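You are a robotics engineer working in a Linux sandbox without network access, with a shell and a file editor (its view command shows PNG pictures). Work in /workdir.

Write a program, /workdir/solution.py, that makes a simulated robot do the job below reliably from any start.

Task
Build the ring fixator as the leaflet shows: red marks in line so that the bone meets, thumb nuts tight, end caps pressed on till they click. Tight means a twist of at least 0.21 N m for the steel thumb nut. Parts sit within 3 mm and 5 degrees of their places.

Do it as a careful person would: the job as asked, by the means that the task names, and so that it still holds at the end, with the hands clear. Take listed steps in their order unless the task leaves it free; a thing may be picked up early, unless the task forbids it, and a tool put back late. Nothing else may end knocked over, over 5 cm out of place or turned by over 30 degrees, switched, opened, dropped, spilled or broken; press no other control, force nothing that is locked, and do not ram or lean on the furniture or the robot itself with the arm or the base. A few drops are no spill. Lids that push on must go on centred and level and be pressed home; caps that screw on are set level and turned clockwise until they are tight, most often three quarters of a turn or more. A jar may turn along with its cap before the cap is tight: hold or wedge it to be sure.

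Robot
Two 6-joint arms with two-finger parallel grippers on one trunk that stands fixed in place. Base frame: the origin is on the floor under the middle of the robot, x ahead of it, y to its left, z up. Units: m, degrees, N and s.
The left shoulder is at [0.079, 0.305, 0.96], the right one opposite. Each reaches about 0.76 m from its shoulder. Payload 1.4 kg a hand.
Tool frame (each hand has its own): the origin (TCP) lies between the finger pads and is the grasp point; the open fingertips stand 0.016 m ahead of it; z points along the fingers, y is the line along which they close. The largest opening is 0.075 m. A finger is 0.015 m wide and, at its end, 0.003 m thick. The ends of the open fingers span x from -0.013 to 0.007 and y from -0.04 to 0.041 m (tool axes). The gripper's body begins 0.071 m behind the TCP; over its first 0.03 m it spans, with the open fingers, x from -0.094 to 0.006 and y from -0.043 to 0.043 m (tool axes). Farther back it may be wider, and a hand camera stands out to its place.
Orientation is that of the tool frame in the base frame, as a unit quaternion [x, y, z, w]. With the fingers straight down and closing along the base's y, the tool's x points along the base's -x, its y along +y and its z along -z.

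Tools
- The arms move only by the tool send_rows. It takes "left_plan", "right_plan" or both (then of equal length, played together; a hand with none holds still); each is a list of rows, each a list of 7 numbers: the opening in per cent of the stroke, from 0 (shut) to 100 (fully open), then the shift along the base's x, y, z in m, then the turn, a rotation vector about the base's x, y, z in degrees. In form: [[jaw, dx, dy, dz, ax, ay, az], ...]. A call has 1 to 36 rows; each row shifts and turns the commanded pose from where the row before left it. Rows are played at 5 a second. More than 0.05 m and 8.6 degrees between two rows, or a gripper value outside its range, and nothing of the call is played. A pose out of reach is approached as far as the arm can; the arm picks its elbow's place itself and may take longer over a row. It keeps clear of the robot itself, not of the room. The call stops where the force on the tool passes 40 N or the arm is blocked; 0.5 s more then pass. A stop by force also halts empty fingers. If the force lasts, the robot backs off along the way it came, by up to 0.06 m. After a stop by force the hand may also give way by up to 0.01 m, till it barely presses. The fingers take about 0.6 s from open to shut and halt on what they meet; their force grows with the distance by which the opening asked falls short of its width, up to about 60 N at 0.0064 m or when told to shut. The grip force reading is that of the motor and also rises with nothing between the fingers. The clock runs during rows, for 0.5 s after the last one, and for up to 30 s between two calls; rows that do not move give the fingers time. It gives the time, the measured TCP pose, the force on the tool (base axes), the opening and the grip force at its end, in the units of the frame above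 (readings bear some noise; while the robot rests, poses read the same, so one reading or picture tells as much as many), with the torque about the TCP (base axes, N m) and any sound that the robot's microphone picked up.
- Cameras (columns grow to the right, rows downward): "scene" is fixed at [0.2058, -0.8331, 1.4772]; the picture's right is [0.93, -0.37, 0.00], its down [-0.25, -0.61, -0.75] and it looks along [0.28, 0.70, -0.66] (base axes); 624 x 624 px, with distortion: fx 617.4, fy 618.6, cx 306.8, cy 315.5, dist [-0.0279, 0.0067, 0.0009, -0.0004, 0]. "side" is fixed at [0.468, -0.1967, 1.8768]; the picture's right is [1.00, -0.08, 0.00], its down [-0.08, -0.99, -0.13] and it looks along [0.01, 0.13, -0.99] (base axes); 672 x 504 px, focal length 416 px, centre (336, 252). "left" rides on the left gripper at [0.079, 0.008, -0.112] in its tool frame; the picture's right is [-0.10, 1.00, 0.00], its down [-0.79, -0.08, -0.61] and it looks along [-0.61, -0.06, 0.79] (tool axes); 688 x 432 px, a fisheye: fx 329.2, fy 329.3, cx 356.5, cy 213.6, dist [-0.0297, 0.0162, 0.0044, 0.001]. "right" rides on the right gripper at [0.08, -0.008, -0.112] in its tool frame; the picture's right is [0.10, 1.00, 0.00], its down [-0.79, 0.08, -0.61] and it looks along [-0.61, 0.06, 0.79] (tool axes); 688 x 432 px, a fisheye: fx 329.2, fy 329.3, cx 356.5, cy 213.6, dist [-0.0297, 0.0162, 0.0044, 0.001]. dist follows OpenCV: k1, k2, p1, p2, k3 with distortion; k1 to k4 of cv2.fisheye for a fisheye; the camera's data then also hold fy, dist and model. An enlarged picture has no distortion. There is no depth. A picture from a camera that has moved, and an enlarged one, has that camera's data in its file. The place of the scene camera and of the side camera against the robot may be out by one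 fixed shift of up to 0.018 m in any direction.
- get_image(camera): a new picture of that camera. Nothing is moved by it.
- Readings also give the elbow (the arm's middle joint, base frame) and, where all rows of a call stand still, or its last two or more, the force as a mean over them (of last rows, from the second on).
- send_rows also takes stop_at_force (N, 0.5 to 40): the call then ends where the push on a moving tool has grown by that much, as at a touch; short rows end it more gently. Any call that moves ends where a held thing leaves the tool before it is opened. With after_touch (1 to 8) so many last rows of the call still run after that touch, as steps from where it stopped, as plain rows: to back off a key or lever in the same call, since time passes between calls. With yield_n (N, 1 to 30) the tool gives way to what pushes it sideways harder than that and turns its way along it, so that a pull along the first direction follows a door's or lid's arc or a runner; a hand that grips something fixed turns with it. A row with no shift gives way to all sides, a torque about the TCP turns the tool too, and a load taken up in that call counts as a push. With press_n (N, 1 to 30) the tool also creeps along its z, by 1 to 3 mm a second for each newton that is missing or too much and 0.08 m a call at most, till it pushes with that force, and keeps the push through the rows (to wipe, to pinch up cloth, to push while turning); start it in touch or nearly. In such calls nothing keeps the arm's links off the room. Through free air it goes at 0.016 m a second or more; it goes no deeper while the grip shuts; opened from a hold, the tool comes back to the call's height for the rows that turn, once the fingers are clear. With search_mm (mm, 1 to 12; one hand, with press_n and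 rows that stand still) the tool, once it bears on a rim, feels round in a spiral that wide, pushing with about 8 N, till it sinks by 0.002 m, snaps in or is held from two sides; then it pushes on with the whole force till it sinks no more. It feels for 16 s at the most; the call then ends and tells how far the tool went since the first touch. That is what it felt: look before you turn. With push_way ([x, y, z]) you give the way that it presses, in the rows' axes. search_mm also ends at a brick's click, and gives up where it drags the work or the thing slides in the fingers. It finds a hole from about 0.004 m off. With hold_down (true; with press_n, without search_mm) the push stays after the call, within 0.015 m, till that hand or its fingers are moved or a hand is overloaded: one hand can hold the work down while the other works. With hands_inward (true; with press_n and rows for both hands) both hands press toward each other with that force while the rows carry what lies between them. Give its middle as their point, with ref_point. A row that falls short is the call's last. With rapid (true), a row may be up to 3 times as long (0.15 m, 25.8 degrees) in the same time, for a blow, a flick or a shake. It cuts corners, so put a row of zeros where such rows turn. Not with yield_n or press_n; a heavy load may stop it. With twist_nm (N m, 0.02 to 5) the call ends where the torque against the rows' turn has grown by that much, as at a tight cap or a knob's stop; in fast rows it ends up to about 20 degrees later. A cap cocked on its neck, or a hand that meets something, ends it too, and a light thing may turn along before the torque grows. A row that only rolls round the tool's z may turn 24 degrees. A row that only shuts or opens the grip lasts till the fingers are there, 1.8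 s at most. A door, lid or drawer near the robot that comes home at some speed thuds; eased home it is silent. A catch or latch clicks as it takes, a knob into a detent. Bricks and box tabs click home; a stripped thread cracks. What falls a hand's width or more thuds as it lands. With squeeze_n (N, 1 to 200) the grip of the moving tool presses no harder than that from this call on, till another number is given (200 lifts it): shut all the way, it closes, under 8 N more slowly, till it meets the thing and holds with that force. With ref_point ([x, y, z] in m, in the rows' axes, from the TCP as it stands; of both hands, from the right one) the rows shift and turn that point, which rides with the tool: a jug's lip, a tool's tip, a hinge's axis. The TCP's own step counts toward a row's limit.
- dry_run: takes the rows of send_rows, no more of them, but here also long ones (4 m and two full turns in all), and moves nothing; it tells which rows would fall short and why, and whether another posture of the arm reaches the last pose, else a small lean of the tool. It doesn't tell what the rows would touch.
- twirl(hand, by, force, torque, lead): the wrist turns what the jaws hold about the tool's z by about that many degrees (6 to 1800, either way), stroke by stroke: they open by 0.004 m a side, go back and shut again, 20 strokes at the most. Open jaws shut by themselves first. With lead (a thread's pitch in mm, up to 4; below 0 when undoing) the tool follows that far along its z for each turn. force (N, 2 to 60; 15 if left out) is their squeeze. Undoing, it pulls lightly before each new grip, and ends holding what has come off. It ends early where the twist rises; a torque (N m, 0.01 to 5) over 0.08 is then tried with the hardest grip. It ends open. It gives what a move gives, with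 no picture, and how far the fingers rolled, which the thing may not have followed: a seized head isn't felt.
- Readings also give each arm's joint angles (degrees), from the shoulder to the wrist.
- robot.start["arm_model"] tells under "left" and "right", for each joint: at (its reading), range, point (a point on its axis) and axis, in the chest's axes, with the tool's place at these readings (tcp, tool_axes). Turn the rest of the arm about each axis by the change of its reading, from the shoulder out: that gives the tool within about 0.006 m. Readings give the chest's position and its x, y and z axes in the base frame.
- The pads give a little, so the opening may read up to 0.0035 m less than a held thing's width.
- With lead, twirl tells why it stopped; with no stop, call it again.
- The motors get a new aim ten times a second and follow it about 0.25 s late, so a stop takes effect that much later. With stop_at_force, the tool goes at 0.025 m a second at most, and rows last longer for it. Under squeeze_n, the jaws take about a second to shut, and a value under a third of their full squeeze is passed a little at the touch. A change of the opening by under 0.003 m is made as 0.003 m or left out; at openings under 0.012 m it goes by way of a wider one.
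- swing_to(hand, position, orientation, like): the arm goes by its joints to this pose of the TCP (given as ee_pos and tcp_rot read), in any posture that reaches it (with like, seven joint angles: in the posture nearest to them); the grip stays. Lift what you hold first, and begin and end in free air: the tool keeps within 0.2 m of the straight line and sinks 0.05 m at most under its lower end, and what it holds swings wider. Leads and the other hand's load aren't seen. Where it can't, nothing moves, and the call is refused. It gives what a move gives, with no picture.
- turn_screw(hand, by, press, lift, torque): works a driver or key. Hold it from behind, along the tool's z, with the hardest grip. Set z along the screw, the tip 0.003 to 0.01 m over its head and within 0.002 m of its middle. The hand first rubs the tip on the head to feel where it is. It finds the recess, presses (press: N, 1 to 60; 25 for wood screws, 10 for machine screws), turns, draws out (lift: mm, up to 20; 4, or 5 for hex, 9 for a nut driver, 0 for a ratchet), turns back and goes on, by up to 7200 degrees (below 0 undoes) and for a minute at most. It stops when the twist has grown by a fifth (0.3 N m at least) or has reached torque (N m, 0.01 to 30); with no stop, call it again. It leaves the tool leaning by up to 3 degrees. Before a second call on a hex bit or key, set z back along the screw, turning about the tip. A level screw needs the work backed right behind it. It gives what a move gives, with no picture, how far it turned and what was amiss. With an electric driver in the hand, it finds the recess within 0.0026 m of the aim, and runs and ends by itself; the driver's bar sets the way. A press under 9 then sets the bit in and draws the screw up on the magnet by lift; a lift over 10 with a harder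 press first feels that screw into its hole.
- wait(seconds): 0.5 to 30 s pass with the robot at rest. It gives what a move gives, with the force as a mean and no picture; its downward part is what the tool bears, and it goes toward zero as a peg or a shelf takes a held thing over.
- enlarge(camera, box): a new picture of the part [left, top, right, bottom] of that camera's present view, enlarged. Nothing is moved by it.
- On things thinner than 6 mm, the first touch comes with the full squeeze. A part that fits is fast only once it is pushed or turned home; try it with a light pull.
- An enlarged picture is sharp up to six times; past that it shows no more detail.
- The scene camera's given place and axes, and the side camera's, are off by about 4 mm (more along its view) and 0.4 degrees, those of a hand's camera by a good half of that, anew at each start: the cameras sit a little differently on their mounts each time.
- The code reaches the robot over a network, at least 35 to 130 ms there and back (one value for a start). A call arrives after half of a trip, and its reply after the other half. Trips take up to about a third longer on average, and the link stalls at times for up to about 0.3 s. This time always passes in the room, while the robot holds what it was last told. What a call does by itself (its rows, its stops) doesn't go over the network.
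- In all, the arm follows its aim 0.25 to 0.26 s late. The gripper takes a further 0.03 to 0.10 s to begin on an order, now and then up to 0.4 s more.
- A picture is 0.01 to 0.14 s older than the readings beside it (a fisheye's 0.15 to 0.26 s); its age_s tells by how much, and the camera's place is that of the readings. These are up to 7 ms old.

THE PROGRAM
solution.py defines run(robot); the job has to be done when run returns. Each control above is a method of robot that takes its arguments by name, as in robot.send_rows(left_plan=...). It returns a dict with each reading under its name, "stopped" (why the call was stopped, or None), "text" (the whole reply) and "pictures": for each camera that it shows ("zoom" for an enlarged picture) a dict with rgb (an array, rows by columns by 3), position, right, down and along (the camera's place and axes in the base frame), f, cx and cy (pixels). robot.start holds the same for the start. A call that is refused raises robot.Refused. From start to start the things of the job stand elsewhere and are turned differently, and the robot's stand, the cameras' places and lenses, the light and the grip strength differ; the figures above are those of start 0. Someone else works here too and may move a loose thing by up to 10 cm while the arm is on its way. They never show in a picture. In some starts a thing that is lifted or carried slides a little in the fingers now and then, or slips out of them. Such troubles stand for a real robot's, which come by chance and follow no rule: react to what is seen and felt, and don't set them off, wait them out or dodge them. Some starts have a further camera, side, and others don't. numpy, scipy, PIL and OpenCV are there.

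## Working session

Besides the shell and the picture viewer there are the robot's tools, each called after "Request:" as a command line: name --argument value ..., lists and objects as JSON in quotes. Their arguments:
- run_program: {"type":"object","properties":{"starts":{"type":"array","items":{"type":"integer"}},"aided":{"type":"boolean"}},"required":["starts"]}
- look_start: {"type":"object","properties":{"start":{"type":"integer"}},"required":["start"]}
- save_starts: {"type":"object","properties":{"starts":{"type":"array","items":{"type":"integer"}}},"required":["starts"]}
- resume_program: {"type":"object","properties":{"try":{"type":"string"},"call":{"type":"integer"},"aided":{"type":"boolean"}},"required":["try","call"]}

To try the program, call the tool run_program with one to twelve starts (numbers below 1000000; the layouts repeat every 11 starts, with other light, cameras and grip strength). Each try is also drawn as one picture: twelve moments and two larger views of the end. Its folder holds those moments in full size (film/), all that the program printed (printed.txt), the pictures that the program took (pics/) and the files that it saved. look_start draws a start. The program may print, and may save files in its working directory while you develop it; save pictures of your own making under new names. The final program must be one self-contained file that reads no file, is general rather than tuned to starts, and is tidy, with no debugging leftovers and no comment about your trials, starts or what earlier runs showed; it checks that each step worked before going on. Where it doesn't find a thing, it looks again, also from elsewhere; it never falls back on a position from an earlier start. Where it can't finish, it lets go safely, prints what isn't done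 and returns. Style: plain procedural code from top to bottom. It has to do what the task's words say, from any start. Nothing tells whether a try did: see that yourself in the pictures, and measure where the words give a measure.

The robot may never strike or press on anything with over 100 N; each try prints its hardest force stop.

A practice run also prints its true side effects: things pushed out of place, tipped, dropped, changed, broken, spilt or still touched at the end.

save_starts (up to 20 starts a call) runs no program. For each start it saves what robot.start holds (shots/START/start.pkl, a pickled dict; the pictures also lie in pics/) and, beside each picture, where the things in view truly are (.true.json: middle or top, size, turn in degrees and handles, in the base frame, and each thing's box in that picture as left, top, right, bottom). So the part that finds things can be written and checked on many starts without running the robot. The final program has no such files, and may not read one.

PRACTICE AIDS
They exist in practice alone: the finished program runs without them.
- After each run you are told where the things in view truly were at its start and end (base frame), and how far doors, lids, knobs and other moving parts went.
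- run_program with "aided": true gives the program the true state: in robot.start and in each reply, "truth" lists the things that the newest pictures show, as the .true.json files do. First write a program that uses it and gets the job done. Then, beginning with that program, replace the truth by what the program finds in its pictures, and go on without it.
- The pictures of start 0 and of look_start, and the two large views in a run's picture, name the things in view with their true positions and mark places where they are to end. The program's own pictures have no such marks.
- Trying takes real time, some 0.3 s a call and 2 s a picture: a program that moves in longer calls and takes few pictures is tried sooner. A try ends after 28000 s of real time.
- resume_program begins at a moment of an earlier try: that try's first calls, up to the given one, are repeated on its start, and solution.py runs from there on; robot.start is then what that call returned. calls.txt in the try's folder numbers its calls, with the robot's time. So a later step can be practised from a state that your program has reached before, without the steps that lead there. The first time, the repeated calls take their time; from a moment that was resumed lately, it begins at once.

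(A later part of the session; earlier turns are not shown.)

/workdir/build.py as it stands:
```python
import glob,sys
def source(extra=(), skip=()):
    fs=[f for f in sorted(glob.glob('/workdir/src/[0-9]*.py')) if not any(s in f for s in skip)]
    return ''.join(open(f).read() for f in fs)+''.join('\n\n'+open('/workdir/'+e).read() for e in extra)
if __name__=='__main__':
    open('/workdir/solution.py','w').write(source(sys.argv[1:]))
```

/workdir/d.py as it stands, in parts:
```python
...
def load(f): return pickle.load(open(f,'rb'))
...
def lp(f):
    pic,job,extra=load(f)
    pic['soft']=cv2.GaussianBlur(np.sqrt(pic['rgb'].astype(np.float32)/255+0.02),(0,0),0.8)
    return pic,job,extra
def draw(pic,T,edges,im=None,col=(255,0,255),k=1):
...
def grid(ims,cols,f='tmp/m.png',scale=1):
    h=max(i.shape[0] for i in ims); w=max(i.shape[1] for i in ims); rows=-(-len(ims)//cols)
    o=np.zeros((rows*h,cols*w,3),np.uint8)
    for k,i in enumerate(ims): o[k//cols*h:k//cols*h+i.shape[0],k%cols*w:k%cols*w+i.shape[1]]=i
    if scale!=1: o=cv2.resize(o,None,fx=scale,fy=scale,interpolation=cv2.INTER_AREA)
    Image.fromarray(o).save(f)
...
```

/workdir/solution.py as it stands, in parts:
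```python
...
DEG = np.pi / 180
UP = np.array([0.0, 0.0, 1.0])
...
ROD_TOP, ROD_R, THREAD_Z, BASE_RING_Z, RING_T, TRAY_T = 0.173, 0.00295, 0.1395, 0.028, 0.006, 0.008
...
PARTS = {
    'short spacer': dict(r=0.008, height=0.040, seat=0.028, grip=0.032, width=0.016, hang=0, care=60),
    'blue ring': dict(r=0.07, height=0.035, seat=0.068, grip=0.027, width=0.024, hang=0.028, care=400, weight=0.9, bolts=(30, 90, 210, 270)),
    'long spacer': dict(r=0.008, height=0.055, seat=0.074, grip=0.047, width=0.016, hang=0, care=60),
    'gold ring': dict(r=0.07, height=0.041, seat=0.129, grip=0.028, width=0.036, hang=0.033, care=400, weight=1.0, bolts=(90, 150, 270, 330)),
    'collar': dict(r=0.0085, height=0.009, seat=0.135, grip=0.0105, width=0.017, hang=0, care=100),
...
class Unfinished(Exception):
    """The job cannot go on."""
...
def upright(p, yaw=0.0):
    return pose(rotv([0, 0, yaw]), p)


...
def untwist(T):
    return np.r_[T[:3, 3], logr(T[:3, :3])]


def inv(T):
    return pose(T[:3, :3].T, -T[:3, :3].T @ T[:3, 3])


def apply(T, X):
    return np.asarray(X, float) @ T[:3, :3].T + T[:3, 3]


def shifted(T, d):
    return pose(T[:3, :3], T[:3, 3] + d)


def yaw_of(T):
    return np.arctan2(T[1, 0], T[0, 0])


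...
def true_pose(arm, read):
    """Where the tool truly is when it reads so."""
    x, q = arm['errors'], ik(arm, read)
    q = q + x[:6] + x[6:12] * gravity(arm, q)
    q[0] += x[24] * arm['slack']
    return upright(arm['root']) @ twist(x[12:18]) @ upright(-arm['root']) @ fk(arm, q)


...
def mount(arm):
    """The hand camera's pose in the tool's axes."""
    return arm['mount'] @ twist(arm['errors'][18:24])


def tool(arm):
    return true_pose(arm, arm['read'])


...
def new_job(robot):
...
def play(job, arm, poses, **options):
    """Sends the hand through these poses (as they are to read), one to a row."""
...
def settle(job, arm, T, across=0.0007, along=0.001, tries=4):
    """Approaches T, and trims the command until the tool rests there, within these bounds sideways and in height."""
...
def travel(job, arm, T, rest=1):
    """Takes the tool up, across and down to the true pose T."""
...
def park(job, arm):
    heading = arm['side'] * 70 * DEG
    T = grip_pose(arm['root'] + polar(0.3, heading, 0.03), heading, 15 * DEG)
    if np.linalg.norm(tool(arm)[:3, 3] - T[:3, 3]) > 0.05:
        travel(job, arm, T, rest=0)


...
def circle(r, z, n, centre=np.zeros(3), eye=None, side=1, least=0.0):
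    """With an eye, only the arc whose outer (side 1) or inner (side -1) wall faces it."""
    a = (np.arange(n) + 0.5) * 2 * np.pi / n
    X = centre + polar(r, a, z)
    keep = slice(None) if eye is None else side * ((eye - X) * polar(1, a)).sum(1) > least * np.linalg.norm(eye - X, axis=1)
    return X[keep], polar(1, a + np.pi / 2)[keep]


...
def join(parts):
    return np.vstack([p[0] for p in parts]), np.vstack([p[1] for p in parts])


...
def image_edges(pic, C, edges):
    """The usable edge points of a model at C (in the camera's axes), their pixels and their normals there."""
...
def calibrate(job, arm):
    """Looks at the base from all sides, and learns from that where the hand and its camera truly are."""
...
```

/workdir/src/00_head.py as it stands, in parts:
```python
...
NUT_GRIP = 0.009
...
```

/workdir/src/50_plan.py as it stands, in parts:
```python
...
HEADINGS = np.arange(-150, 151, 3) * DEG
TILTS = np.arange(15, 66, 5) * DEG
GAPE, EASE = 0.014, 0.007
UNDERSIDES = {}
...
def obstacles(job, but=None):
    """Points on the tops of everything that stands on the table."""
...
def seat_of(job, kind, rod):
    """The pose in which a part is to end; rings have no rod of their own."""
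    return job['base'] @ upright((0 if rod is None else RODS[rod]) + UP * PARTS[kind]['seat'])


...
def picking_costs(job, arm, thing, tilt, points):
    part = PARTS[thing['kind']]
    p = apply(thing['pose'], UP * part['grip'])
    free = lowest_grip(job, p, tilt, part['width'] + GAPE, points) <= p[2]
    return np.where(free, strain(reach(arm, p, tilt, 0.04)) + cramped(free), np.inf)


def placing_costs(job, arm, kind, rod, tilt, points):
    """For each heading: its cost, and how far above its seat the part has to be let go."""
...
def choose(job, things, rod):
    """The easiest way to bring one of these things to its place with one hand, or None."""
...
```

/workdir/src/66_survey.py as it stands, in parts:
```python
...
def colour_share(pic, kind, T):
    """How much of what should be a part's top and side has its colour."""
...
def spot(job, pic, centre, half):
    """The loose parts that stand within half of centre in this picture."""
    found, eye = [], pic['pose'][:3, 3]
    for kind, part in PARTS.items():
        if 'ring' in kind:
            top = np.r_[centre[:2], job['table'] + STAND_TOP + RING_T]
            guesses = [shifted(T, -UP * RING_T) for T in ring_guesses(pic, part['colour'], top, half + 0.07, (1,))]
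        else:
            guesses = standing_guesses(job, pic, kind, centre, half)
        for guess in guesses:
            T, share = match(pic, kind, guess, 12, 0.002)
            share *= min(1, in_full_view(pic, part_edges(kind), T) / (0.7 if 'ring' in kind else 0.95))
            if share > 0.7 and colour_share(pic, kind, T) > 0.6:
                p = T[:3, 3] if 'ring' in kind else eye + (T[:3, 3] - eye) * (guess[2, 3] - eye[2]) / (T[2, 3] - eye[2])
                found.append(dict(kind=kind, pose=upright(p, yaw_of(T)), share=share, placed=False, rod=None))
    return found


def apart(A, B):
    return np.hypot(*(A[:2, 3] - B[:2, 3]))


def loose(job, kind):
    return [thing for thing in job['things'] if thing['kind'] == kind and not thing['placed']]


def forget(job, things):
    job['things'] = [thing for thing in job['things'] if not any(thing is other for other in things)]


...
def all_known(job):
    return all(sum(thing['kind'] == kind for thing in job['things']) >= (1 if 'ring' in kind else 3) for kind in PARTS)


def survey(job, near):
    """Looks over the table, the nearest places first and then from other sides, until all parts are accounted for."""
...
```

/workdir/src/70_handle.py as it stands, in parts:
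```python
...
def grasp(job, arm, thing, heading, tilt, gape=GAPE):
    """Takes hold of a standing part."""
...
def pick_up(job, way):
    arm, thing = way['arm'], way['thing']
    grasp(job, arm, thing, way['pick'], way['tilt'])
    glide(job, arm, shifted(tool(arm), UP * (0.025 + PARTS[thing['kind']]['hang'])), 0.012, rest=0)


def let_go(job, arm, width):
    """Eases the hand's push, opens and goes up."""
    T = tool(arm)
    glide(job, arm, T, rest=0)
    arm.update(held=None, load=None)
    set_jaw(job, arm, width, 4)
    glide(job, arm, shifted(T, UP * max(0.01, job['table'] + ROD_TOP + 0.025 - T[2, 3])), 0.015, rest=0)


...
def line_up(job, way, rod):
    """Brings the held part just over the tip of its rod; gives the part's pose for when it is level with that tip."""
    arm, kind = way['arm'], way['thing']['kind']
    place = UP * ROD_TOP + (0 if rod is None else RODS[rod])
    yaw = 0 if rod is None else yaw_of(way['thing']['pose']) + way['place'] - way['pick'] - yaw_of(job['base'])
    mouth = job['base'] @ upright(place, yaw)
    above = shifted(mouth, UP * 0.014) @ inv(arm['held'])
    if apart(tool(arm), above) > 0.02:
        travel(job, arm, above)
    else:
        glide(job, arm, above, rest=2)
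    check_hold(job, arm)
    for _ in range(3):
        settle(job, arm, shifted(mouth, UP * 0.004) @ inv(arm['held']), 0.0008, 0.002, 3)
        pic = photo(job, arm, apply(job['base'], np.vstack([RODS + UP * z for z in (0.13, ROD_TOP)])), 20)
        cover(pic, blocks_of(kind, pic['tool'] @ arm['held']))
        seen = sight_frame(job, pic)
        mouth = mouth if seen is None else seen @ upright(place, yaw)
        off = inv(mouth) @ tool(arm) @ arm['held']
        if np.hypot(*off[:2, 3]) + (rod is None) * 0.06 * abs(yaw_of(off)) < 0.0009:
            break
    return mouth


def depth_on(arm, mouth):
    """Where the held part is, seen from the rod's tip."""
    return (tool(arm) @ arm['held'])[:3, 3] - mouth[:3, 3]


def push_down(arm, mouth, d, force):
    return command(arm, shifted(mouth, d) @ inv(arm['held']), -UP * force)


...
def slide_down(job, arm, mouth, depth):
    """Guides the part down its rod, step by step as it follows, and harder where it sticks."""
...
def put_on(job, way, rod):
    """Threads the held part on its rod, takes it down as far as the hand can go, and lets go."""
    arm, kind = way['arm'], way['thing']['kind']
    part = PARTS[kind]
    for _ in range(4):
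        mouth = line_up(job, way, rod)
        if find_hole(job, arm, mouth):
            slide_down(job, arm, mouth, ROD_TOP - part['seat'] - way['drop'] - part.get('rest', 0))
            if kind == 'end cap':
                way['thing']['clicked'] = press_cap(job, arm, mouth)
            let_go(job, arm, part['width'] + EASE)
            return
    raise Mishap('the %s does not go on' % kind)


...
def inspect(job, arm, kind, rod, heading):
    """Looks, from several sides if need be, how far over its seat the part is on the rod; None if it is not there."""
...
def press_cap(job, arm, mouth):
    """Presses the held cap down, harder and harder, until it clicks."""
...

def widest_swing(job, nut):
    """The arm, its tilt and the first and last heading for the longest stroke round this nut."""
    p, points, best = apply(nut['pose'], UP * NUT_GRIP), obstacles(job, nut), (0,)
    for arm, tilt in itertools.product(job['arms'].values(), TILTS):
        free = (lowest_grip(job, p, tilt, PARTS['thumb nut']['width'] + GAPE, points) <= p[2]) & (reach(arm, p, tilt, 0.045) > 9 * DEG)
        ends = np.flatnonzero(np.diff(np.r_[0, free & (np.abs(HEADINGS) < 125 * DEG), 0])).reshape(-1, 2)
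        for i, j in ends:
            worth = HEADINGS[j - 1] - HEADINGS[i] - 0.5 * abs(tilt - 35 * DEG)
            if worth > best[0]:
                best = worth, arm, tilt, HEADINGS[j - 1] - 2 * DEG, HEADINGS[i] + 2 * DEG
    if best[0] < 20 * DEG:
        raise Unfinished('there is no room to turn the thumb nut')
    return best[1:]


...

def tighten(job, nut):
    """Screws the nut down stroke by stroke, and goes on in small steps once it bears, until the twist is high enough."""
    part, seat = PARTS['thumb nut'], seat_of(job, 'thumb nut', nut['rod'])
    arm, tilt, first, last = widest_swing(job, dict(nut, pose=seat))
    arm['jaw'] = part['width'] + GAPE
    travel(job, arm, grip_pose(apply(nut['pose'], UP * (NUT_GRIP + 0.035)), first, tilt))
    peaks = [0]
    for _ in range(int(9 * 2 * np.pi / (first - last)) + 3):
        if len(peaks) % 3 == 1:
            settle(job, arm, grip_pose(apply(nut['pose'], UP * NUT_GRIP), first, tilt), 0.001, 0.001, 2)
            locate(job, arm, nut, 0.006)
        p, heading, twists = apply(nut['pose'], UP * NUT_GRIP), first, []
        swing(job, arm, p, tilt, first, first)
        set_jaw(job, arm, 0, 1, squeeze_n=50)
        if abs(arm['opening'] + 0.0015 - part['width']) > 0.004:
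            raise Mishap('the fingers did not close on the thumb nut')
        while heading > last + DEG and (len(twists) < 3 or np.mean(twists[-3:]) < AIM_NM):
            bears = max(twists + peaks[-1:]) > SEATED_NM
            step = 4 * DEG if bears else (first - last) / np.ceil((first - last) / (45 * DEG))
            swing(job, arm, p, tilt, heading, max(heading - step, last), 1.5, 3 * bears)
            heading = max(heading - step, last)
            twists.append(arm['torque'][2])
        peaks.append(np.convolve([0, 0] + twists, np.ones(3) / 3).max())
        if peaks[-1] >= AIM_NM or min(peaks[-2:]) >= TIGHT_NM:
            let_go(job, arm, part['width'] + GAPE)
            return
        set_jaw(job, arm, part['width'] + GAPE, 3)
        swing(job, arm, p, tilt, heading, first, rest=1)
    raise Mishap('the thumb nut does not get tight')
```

```bash
cd /workdir; python3 - <<'EOF'
def sub(p, old, new, n=1):
    s=open(p).read(); assert s.count(old)>=1,(p,old); open(p,'w').write(s.replace(old,new) if n==0 else s.replace(old,new,n))
p='src/70_handle.py'
sub(p,'''def let_go(job, arm, width):''','''def yaw_for(arm, heading):
    """How the held part, upright, has to be turned for the hand to have that heading."""
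    across = inv(arm['held'])[:2, 1]
    return heading - np.arctan2(-across[0], across[1])


def let_go(job, arm, width):''')
sub(p,"yaw = 0 if rod is None else yaw_of(way['thing']['pose']) + way['place'] - way['pick'] - yaw_of(job['base'])","yaw = 0 if rod is None else yaw_for(arm, way['place']) - yaw_of(job['base'])")
sub(p,"way['thing']['clicked'] = press_cap(job, arm, mouth)","way['thing']['fast'] = press_cap(job, arm, mouth)")
sub(p,'''    p, points, best = apply(nut['pose'], UP * NUT_GRIP), obstacles(job, nut), (0,)''','''    p, points, best = apply(seat_of(job, 'thumb nut', rod), UP * NUT_GRIP), obstacles(job, nut), (0,)''')
sub(p,"def widest_swing(job, nut):","def widest_swing(job, nut, rod):")
sub(p,"def tighten(job, nut):","def tighten(job, nut, rod):")
sub(p,'''    part, seat = PARTS['thumb nut'], seat_of(job, 'thumb nut', nut['rod'])
    arm, tilt, first, last = widest_swing(job, dict(nut, pose=seat))
''','''    part = PARTS['thumb nut']
    arm, tilt, first, last = widest_swing(job, nut, rod)
''')
sub(p,'''            let_go(job, arm, part['width'] + GAPE)
            return
        set_jaw''','''            nut['fast'] = True
            let_go(job, arm, part['width'] + GAPE)
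            return
        set_jaw''')
sub('src/66_survey.py',"share=share, placed=False, rod=None))","share=share, placed=False, rod=None, fast='rest' not in part))")
EOF
cat > src/80_main.py <<'EOF'


# ---------------------------------------------------------------- setting parts aside

def free_spots(job):
    """Places on the bare table in front of the robot, well clear of the fixator, the trays and the stands."""
    spots = [upright([x, y, job['table']]) for x in np.arange(0.3, 0.55, 0.04) for y in np.arange(-0.44, 0.45, 0.04)]
    taken = [(job['base'], 0.15)] + [(T, 0.12) for T in job['stands']] + [(T, 0.065) for T in job['used']]
    return [spot for spot in spots if all(apart(spot, T) > r for T, r in taken)]


def set_down(job, arm, T):
    """Stands the held part at T."""
    thing = arm['load']
    travel(job, arm, shifted(T, UP * (0.02 + PARTS[thing['kind']]['hang'])) @ inv(arm['held']))
    settle(job, arm, shifted(T, UP * 0.003) @ inv(arm['held']), 0.001, 0.002, 2)
    play(job, arm, [push_down(arm, T, UP * z, f) for z, f in ((0.001, 0), (0, 0.5), (-0.001, 1), (-0.001, 1), (-0.001, 1))])
    thing['pose'] = upright((tool(arm) @ arm['held'])[:3, 3], yaw_of(T))
    job['used'].append(thing['pose'])
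    let_go(job, arm, PARTS[thing['kind']]['width'] + GAPE)


def put_aside(job, arm):
    """Takes a ring back to its stand, and any other part to a free spot."""
    thing = arm['load']
    if 'ring' in thing['kind']:
        return set_down(job, arm, thing['pose'])
    tilt, points = np.arccos(-arm['held'][2, 2]), obstacles(job, thing)
    spots = sorted(free_spots(job), key=lambda T: apart(T, upright(arm['root'] * [1, 0.5, 1] + [0.32, 0, 0])))
    for T in spots:
        costs = picking_costs(job, arm, dict(thing, pose=T), tilt, points)
        if costs.min() < 10:
            return set_down(job, arm, T @ upright([0, 0, 0], yaw_for(arm, HEADINGS[costs.argmin()])))
    set_down(job, arm, thing['pose'])


def relay(job, things, rod):
    """Moves one of these parts to a spot from which a hand can take it to its place; False if there is none."""
    best = np.inf,
    for T in sorted(free_spots(job), key=lambda T: apart(T, upright([0.38, 0, 0])))[:10]:
        onward = choose(job, [dict(things[0], pose=T)], rod)
        for thing in things if onward is not None else []:
            points = obstacles(job, thing)
            for arm, tilt in itertools.product(job['arms'].values(), TILTS[2:7]):
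                picks, places = (picking_costs(job, arm, t, tilt, points) for t in (thing, dict(thing, pose=T)))
                cost = onward['cost'] + picks.min() + places.min() + 0.15 * abs(tilt / DEG - 35)
                if cost < best[0]:
                    best = cost, dict(arm=arm, thing=thing, tilt=tilt, pick=HEADINGS[picks.argmin()]), T, HEADINGS[places.argmin()]
    if best[0] > EASY:
        return False
    _, way, T, heading = best
    pick_up(job, way)
    set_down(job, way['arm'], T @ upright([0, 0, 0], yaw_for(way['arm'], heading)))
    return True


def empty_hands(job):
    """Leaves a held part on its rod if it is there, else puts it aside; opens hands that are shut."""
    for arm, _ in itertools.product(job['arms'].values(), range(3)):
        try:
            if arm['load'] is not None:
                T = tool(arm) @ arm['held']
                if apart(T, job['base']) > 0.07 or T[2, 3] > job['table'] + ROD_TOP - 0.004:
                    put_aside(job, arm)
            if arm['jaw'] == 0:
                let_go(job, arm, arm['opening'] + GAPE)
        except Mishap as mishap:
            print('While freeing the hands, %s.' % mishap)


# ---------------------------------------------------------------- the job

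def look_again(job, near):
    """Forgets the loose parts round that place and looks for them anew."""
    forget(job, [thing for thing in job['things'] if not thing['placed'] and apart(thing['pose'], near) < 0.2])
    survey(job, near[:3, 3])


def find_way(job, kind, rod):
    if not loose(job, kind):
        survey(job, job['base'][:3, 3])
    if not loose(job, kind):
        raise Unfinished('no %s is to be found' % kind)
    way = choose(job, loose(job, kind), rod)
    if rod is not None and (way is None or way['cost'] > EASY) and relay(job, loose(job, kind), rod):
        way = choose(job, loose(job, kind), rod)
    if way is None:
        raise Unfinished('no %s can be brought to its place' % kind)
    return way


def bring(job, kind, rod):
    """Gets a part of this kind on the rod; gives the way it came and how far over its seat it is."""
    for _ in range(8):
        way, carried = None, False
        try:
            way = find_way(job, kind, rod)
            pick_up(job, way)
            carried = True
            put_on(job, way, rod)
        except Mishap as mishap:
            print('Trying again: %s.' % mishap)
            empty_hands(job)
        z = inspect(job, way['arm'], kind, rod, way['place']) if carried else None
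        if z is not None:
            return way, z
        look_again(job, way['thing']['pose'] if way else (loose(job, kind) + [dict(pose=job['base'])])[0]['pose'])
    raise Unfinished('no %s could be put on' % kind)


def press_home(job, thing, rod):
    """Takes hold of a part that is on its rod but not home, and pushes it down."""
    part, points, best = PARTS[thing['kind']], obstacles(job, thing), (np.inf,)
    for arm, tilt in itertools.product(job['arms'].values(), TILTS):
        costs, drops = placing_costs(job, arm, thing['kind'], rod, tilt, points)
        costs = costs + 0.15 * abs(tilt / DEG - 35) + 1000 * drops
        if costs.min() < best[0]:
            best = costs.min(), arm, tilt, HEADINGS[costs.argmin()], drops[costs.argmin()]
    if best[0] == np.inf:
        raise Unfinished('the %s is stuck out of reach' % thing['kind'])
    _, arm, tilt, heading, drop = best
    grasp(job, arm, thing, heading, tilt, EASE + 0.002)
    mouth = upright(np.r_[thing['pose'][:2, 3], job['table'] + ROD_TOP], yaw_of(thing['pose']))
    slide_down(job, arm, mouth, ROD_TOP - part['seat'] - drop - part.get('rest', 0))
    if thing['kind'] == 'end cap':
        thing['fast'] = press_cap(job, arm, mouth)
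    let_go(job, arm, part['width'] + EASE)


def install(job, kind, rod):
    """Brings a part to its seat, makes it fast if it is a nut or cap, and sees that it is so."""
    way, z = bring(job, kind, rod)
    thing = way['thing']
    for _ in range(5):
        if z is None:
            break
        if z < 0.002 and thing['fast']:
            thing.update(placed=True, rod=rod, pose=seat_of(job, kind, rod))
            return
        thing['pose'] = shifted(seat_of(job, kind, rod), UP * z)
        try:
            if kind == 'thumb nut' and z < PARTS[kind]['rest'] + 0.003:
                tighten(job, thing, rod)
            else:
                press_home(job, thing, rod)
        except Mishap as mishap:
            print('Trying again: %s.' % mishap)
            empty_hands(job)
        z = inspect(job, way['arm'], kind, rod, way['place'])
    raise Unfinished('the %s does not go home' % kind)


def build(job, steps):
    for arm in job['arms'].values():
        calibrate(job, arm)
    survey(job, tool(job['arms']['right'])[:3, 3])
    while steps:
        install(job, *steps[0])
        steps.pop(0)


def run(robot):
    job = new_job(robot)
    steps = [(kind, rod) for kind in PARTS for rod in ([None] if 'ring' in kind else range(3))]
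    try:
        build(job, steps)
        print('The fixator is built.')
    except (Unfinished, Mishap, robot.Refused) as trouble:
        print('Stopped: %s. Not done: %s.' % (trouble, ', '.join(kind for kind, _ in steps)))
        empty_hands(job)
    for arm in job['arms'].values():
        try:
            park(job, arm)
        except Mishap as mishap:
            print('While clearing the hands, %s.' % mishap)
EOF
sed -i 's/^GAPE, EASE = 0.014, 0.007/GAPE, EASE = 0.014, 0.007\nEASY = 18/' src/50_plan.py
cat > dbg.py <<'EOF'
import pickle, time, copy, traceback, sys, os
from PIL import Image
np.set_printoptions(precision=4, suppress=True, linewidth=200)
DBG = dict(n=0, log=[], clock=0, fits=[], job=None, depth=0, save='all')
class Spy:
    def __init__(s, robot): s._r = robot; s.start = robot.start; s.Refused = robot.Refused
    def __getattr__(s, name):
        f = getattr(s._r, name)
        def call(**kw):
            r = f(**kw); DBG['n'] += 1; DBG['clock'] = r.get('clock', DBG['clock'])
            DBG['log'].append((DBG['n'], name, kw, {k: v for k, v in r.items() if k not in ('pictures',)}))
            if 'truth' in r: DBG['truth'] = r['truth']
            if r.get('stopped'): say('STOPPED: %s' % r['stopped'])
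            for l in r.get('text', '').split('\n'):
                if l.split(':')[0] not in r and l.strip() and 'joints allow' not in l and name not in ('get_image', 'enlarge'): say('TEXT ' + l[:200])
            for k in r:
                if 'sound' in k or 'heard' in k or 'reach' in k: say('%s: %s' % (k.upper(), r[k]))
            return r
        return call
TRACE = open('trace.txt', 'w')
def say(*a): print('[%d %.0fs]' % (DBG['n'], DBG['clock']), *a, file=TRACE, flush=True)
def slim(job):
    j = {k: v for k, v in job.items() if k != 'robot'}; j = copy.deepcopy(j)
    for a in j['arms'].values(): a['lens'] = dict(a['lens'], rgb=np.zeros((432, 688, 0), np.uint8))
    return j
def keep(pic, tag, job=None, **extra):
    ok, jpg = cv2.imencode('.png', pic['rgb'], [cv2.IMWRITE_PNG_COMPRESSION, 3])
    pickle.dump((dict({k: v for k, v in pic.items() if k not in ('soft', 'field', 'rgb', 'covered')}, png=jpg, cov=cv2.imencode('.png', pic['covered'])[1]), slim(job) if job else None, extra), open('p_%s.pkl' % tag, 'wb'))
def checkpoint(job, tag):
    pickle.dump((DBG['n'], slim(job)), open('ck_%s.pkl' % tag, 'wb')); say('checkpoint', tag)
def save_log(): pickle.dump(DBG['log'], open('log.pkl', 'wb'))
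def restore(robot, f):
    n, job = pickle.load(open(f, 'rb')); job['robot'] = Spy(robot); DBG['n'] = n; DBG['job'] = job
    for a in job['arms'].values(): a['lens'] = dict(a['lens'], rgb=np.zeros((432, 688, 3), np.uint8))
    return job
def mm(v): return (np.asarray(v) * 1000).round(1)
def pp(T): x = untwist(T); return '%s mm %s deg' % (mm(x[:3]), (x[3:] / DEG).round(1))
def st(arm): return 'F %s Tq %s op %.1f' % (arm['force'], arm['torque'], arm['opening'] * 1000)
def hook(name, before=None, after=None):
    f = globals()[name]
    def g(*a, **k):
        state = before(*a, **k) if before else None
        try: r = f(*a, **k)
        except (Mishap, Unfinished) as e:
            if not getattr(e, 'told', 0): say('!! %s in %s: %s' % (type(e).__name__, name, e)); e.told = 1
            if after and name in ('locate', 'check_hold'): after(None, state, *a, **k)
            raise
        if after: after(r, state, *a, **k)
        return r
    globals()[name] = g
def fresh(*a, **k): DBG['fits'] = []
def shot(tag, fits=None, **extra):
    fits = DBG['fits'] if fits is None else fits
    if not fits: return 0
    pic, T, edges, share = max(fits, key=lambda f: f[3])
    X, uv, n = image_edges(pic, inv(pic['pose']) @ T, edges)
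    keep(pic, '%04d_%s' % (DBG['n'], tag), DBG['job'], T=T, uv=uv, share=share, **extra)
    return round(float(share), 2)
hook('fit', after=lambda r, s, pics, T, edges, *a, **k: DBG['fits'].append((pics[0], r[0], edges, r[1])))
hook('new_job', after=lambda r, s, robot: DBG.update(job=r))
hook('learn_errors', after=lambda r, s, job, arm, sightings, known: arm.update(sightings=sightings))
def cal_after(r, s, job, arm):
    rows = np.array([untwist(inv(true_pose(dict(arm, slack=sl), read)) @ job['base'] @ inv(C) @ inv(mount(arm))) for read, sl, C in arm['sightings']])
    x = arm['errors']; DBG['fits'] = []
    say('calibrated', arm['hand'], len(rows), 'rms', (rows.std(0) * ([1000] * 3 + [57.3] * 3)).round(2), 'off', (x[:6] / DEG).round(1), 'base', job['base'][:3, 3], round(yaw_of(job['base']) / DEG, 2))
hook('calibrate', after=cal_after)
hook('spot', after=lambda r, s, job, pic, c, half: (fresh(), keep(pic, '%04d_spot' % DBG['n'], job, centre=c), say('spot', c, [(t['kind'], round(float(t['share']), 2)) for t in r])))
hook('survey', after=lambda r, s, job, near: say('surveyed', all_known(job), [(t['kind'], t['pose'][:3, 3].round(3).tolist()) for t in job['things'] if not t['placed']]))
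hook('locate', lambda job, arm, thing, m: (fresh(), thing['pose'])[1],
     lambda r, s, job, arm, thing, m: say(' locate', shot('locate', kind=thing['kind']), mm(thing['pose'][:3, 3] - s[:3, 3]), 'colour %.2f' % (colour_share(DBG['fits'][-1][0], thing['kind'], DBG['fits'][-1][1]) if DBG['fits'] else -1)))
hook('check_hold', lambda job, arm: (fresh(), arm['held'])[1], lambda r, s, job, arm: say(' hold', shot('hold'), pp(inv(s) @ arm['held']), 'op', mm(arm['opening'])))
def frame_after(r, s, job, pic):
    say(' frame', shot('frame', DBG['fits'][:2]), None if r is None else mm(apply(r, UP * ROD_TOP) - apply(job['base'], UP * ROD_TOP))); fresh()
hook('sight_frame', fresh, frame_after)
hook('height_on_rod', None, lambda r, s, job, arm, kind, rod: say(' height', shot('height', DBG['fits'][-1:]), None if r is None else mm(r), 'colour %.2f' % colour_share(DBG['fits'][-1][0], kind, DBG['fits'][-1][1])))
hook('pick_up', lambda job, w: say('pick', w['thing']['kind'], w['arm']['hand'], w['thing']['pose'][:3, 3], 'tilt/pick/place/drop/cost', np.round([w['tilt'] / DEG, w['pick'] / DEG, w.get('place', 0) / DEG, w.get('drop', 0) * 1000, w.get('cost', 0)])),
     lambda r, s, job, w: say(' picked', st(w['arm'])))
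hook('settle', after=lambda r, s, job, arm, T, *a: r or say(' unsettled', mm(T[:3, 3] - tool(arm)[:3, 3]), (arm['trim'] / DEG).round(2)))
hook('line_up', after=lambda r, s, job, way, rod: say(' lined up', pp(inv(r) @ tool(way['arm']) @ way['arm']['held'])))
hook('find_hole', lambda *a: DBG['n'], lambda r, s, job, arm, mouth: say(' hole', r, 'circles', DBG['n'] - s - 1, mm(depth_on(arm, mouth))))
hook('slide_down', after=lambda r, s, job, arm, mouth, depth: say(' slid', mm(depth_on(arm, mouth)), 'of', mm(depth), st(arm)))
hook('press_cap', lambda *a: DBG['n'], lambda r, s, job, arm, mouth: say(' cap', r, 'force', 2 + 3 * (DBG['n'] - s - 1), mm(depth_on(arm, mouth)), st(arm)))
hook('widest_swing', after=lambda r, s, *a: say(' swing', r[0]['hand'], np.round(np.array(r[1:]) / DEG)))
def swing_after(r, s, job, arm, p, tilt, first, last, push=0, rest=0):
    if push: DBG.setdefault('tw', []).append(float(arm['torque'][2]))
    elif DBG.get('tw'): say('  twists', DBG.pop('tw'))
hook('swing', after=swing_after)
hook('tighten', after=lambda r, s, *a: say('  last twists', DBG.pop('tw', None)))
for name in ('relay', 'press_home', 'set_down', 'look_again', 'empty_hands'): hook(name, lambda *a, name=name: say('>>', name))
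hook('play'); hook('grasp'); hook('put_on'); hook('bring'); hook('find_way')
hook('install', lambda job, kind, rod: (checkpoint(job, '%s%s' % (kind.replace(' ', '_'), '' if rod is None else rod)), save_log()))
main = run
def run(robot):
    pickle.dump(robot.start, open('start.pkl', 'wb'))
    try: main(Spy(robot))
    except Exception: traceback.print_exc(file=TRACE); traceback.print_exc()
    print('calls', DBG['n'], 'clock', DBG['clock']); TRACE.flush()
    save_log()
def go_on(robot, ck):
    job = restore(robot, ck)
    steps = [(kind, rod) for kind in PARTS for rod in ([None] if 'ring' in kind else range(3))][sum(t['placed'] for t in job['things']):]
    return job, steps
EOF
python3 - <<'EOF'
s=open('/workdir/d.py').read()
s=s.replace("""    pic,job,extra=load(f)
""","""    pic,job,extra=load(f)
    if 'png' in pic: pic['rgb']=cv2.imdecode(pic['png'],-1); pic['covered']=cv2.imdecode(pic['cov'],-1)
""")
open('/workdir/d.py','w').write(s)
EOF
cat > show.py <<'EOF'
from d import *
import sys
ims=[]
for f in sys.argv[3:]:
    pic,job,ex=lp(f); im=pic['rgb'].copy()
    for u,v in ex.get('uv',[]): cv2.circle(im,(int(round(u*16)),int(round(v*16))),14,(255,0,255),-1,cv2.LINE_AA,4)
    cv2.putText(im,f[5:-4]+' %.2f'%ex.get('share',0),(4,16),0,0.6,(255,255,0),2,cv2.LINE_AA); ims.append(im)
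grid(ims,int(sys.argv[1]),scale=float(sys.argv[2]))
EOF
python3 build.py dbg.py; python3 -m pyflakes solution.py 2>/dev/null | head; df -h /workdir | tail -1; du -sh runs
```

```text
/dev/vda        252G  4.2G   77G   6% /
2.7G	runs
```

Request:
run_program --starts '[33,34,40]' --aided true

```text
start 33: the program ran to its end; ended at 1927 s after 1150 calls; force stops 0; side effects: none; picture: runs/026_start33/film.png
truly, at the start (base frame, m): fixator base middle [0.533, -0.1, 0.826], turned -90.0 degrees; blue fixator ring middle [0.548, 0.1, 0.788], turned -35.0 degrees; gold fixator ring middle [0.484, -0.293, 0.786], turned -177.0 degrees; long spacer middle [0.448, 0.313, 0.775], turned -118.0 degrees; short spacer middle [0.473, 0.361, 0.768], turned -118.0 degrees; steel collar middle [0.488, -0.435, 0.752], turned -102.0 degrees; long spacer middle [0.496, 0.287, 0.775], turned -118.0 degrees; short spacer middle [0.522, 0.335, 0.768], turned -118.0 degrees; steel collar middle [0.542, -0.446, 0.752], turned -102.0 degrees; long spacer middle [0.545, 0.261, 0.775], turned -118.0 degrees; short spacer middle [0.57, 0.31, 0.768], turned -118.0 degrees; steel collar middle [0.596, -0.457, 0.752], turned -102.0 degrees; steel thumb nut middle [0.478, -0.484, 0.755], turned -102.0 degrees; end cap middle [0.468, -0.533, 0.756], turned -102.0 degrees; steel thumb nut middle [0.532, -0.495, 0.755], turned -102.0 degrees; end cap middle [0.522, -0.544, 0.756], turned -102.0 degrees
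truly, at the end (base frame, m): fixator base middle [0.532, -0.1, 0.826], turned -90.0 degrees; blue fixator ring middle [0.532, -0.1, 0.816], turned -90.0 degrees; gold fixator ring middle [0.533, -0.101, 0.875], turned -90.0 degrees; long spacer middle [0.502, -0.152, 0.841], turned 153.0 degrees; short spacer middle [0.502, -0.048, 0.788], turned -103.0 degrees; steel collar middle [0.593, -0.1, 0.879], turned -2.0 degrees; long spacer middle [0.593, -0.101, 0.841], turned -105.0 degrees; short spacer middle [0.502, -0.152, 0.788], turned -119.0 degrees; steel collar middle [0.502, -0.048, 0.879], turned 14.0 degrees; long spacer middle [0.503, -0.048, 0.841], turned -102.0 degrees; short spacer middle [0.593, -0.1, 0.788], turned -120.0 degrees; steel collar middle [0.503, -0.152, 0.879], turned -14.0 degrees; steel thumb nut middle [0.592, -0.1, 0.891], turned -13.0 degrees; end cap middle [0.502, -0.048, 0.911], turned -2.0 degrees; steel thumb nut middle [0.502, -0.048, 0.891], turned -48.0 degrees; end cap middle [0.592, -0.1, 0.911], turned 6.0 degrees
Trying again: the part has slipped out of the fingers.
The fixator is built.
calls 1150 clock 1927.2

start 34: the program ran to its end; ended at 1665 s after 992 calls; force stops 0; side effects: none; picture: runs/026_start34/film.png
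truly, at the start (base frame, m): fixator base middle [0.433, 0.2, 0.826], turned -90.0 degrees; blue fixator ring middle [0.449, 0.4, 0.788], turned -35.0 degrees; gold fixator ring middle [0.555, -0.011, 0.786], turned -161.0 degrees; long spacer middle [0.472, 0.578, 0.775], turned -94.0 degrees; short spacer middle [0.476, 0.632, 0.768], turned -94.0 degrees; steel collar middle [0.281, -0.145, 0.752], turned -89.0 degrees; long spacer middle [0.527, 0.574, 0.775], turned -94.0 degrees; short spacer middle [0.531, 0.628, 0.768], turned -94.0 degrees; steel collar middle [0.336, -0.144, 0.752], turned -89.0 degrees; long spacer middle [0.582, 0.57, 0.775], turned -94.0 degrees; short spacer middle [0.586, 0.624, 0.768], turned -94.0 degrees; steel collar middle [0.391, -0.143, 0.752], turned -89.0 degrees; steel thumb nut middle [0.282, -0.195, 0.755], turned -89.0 degrees; end cap middle [0.283, -0.245, 0.756], turned -89.0 degrees; steel thumb nut middle [0.337, -0.194, 0.755], turned -89.0 degrees; end cap middle [0.337, -0.244, 0.756], turned -89.0 degrees
truly, at the end (base frame, m): fixator base middle [0.433, 0.2, 0.826], turned -90.0 degrees; blue fixator ring middle [0.433, 0.2, 0.816], turned -90.0 degrees; gold fixator ring middle [0.433, 0.2, 0.875], turned -90.0 degrees; long spacer middle [0.493, 0.2, 0.841], turned -153.0 degrees; short spacer middle [0.493, 0.199, 0.788], turned -161.0 degrees; steel collar middle [0.402, 0.148, 0.879], turned -94.0 degrees; long spacer middle [0.403, 0.252, 0.841], turned -135.0 degrees; short spacer middle [0.403, 0.251, 0.788], turned -166.0 degrees; steel collar middle [0.403, 0.252, 0.879], turned -70.0 degrees; long spacer middle [0.403, 0.148, 0.841], turned -177.0 degrees; short spacer middle [0.402, 0.148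, 0.788], turned 164.0 degrees; steel collar middle [0.492, 0.2, 0.879], turned -23.0 degrees; steel thumb nut middle [0.403, 0.148, 0.891], turned -106.0 degrees; end cap middle [0.403, 0.252, 0.911], turned -74.0 degrees; steel thumb nut middle [0.403, 0.252, 0.891], turned -91.0 degrees; end cap middle [0.493, 0.2, 0.911], turned -76.0 degrees
Trying again: the part has slipped out of the fingers.
The fixator is built.
calls 992 clock 1665.0

start 40: the program ran to its end; ended at 803 s after 367 calls; force stops 0; side effects: none; picture: runs/026_start40/film.png
truly, at the start (base frame, m): fixator base middle [0.483, -0.05, 0.826], turned -90.0 degrees; blue fixator ring middle [0.531, 0.146, 0.788], turned -6.0 degrees; gold fixator ring middle [0.464, -0.254, 0.786], turned -178.0 degrees; long spacer middle [0.471, 0.331, 0.775], turned -98.0 degrees; short spacer middle [0.478, 0.386, 0.768], turned -98.0 degrees; steel collar middle [0.501, -0.403, 0.752], turned -81.0 degrees; long spacer middle [0.525, 0.324, 0.775], turned -98.0 degrees; short spacer middle [0.533, 0.378, 0.768], turned -98.0 degrees; steel collar middle [0.555, -0.394, 0.752], turned -81.0 degrees; long spacer middle [0.58, 0.316, 0.775], turned -98.0 degrees; short spacer middle [0.587, 0.371, 0.768], turned -98.0 degrees; steel collar middle [0.61, -0.386, 0.752], turned -81.0 degrees; steel thumb nut middle [0.509, -0.452, 0.755], turned -81.0 degrees; end cap middle [0.517, -0.502, 0.756], turned -81.0 degrees; steel thumb nut middle [0.563, -0.444, 0.755], turned -81.0 degrees; end cap middle [0.571, -0.493, 0.756], turned -81.0 degrees
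truly, at the end (base frame, m): fixator base middle [0.483, -0.05, 0.826], turned -90.0 degrees; blue fixator ring middle [0.531, 0.146, 0.788], turned -6.0 degrees; gold fixator ring middle [0.464, -0.254, 0.786], turned -178.0 degrees; long spacer middle [0.47, 0.33, 0.775], turned -97.0 degrees; short spacer middle [0.543, -0.05, 0.788], turned -89.0 degrees; steel collar middle [0.501, -0.403, 0.752], turned -81.0 degrees; long spacer middle [0.524, 0.323, 0.775], turned -97.0 degrees; short spacer middle [0.507, 0.37, 0.755], turned -65.0 degrees; steel collar middle [0.555, -0.394, 0.752], turned -81.0 degrees; long spacer middle [0.579, 0.316, 0.775], turned -97.0 degrees; short spacer middle [0.453, 0.002, 0.788], turned -115.0 degrees; steel collar middle [0.61, -0.386, 0.752], turned -81.0 degrees; steel thumb nut middle [0.509, -0.452, 0.755], turned -81.0 degrees; end cap middle [0.517, -0.502, 0.756], turned -81.0 degrees; steel thumb nut middle [0.563, -0.444, 0.755], turned -81.0 degrees; end cap middle [0.571, -0.493, 0.756], turned -81.0 degrees
Trying again: the part has slipped out of the fingers.
Stopped: no short spacer is to be found. Not done: short spacer, blue ring, long spacer, long spacer, long spacer, gold ring, collar, collar, collar, thumb nut, thumb nut, thumb nut, end cap, end cap, end cap.
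calls 367 clock 802.5
```

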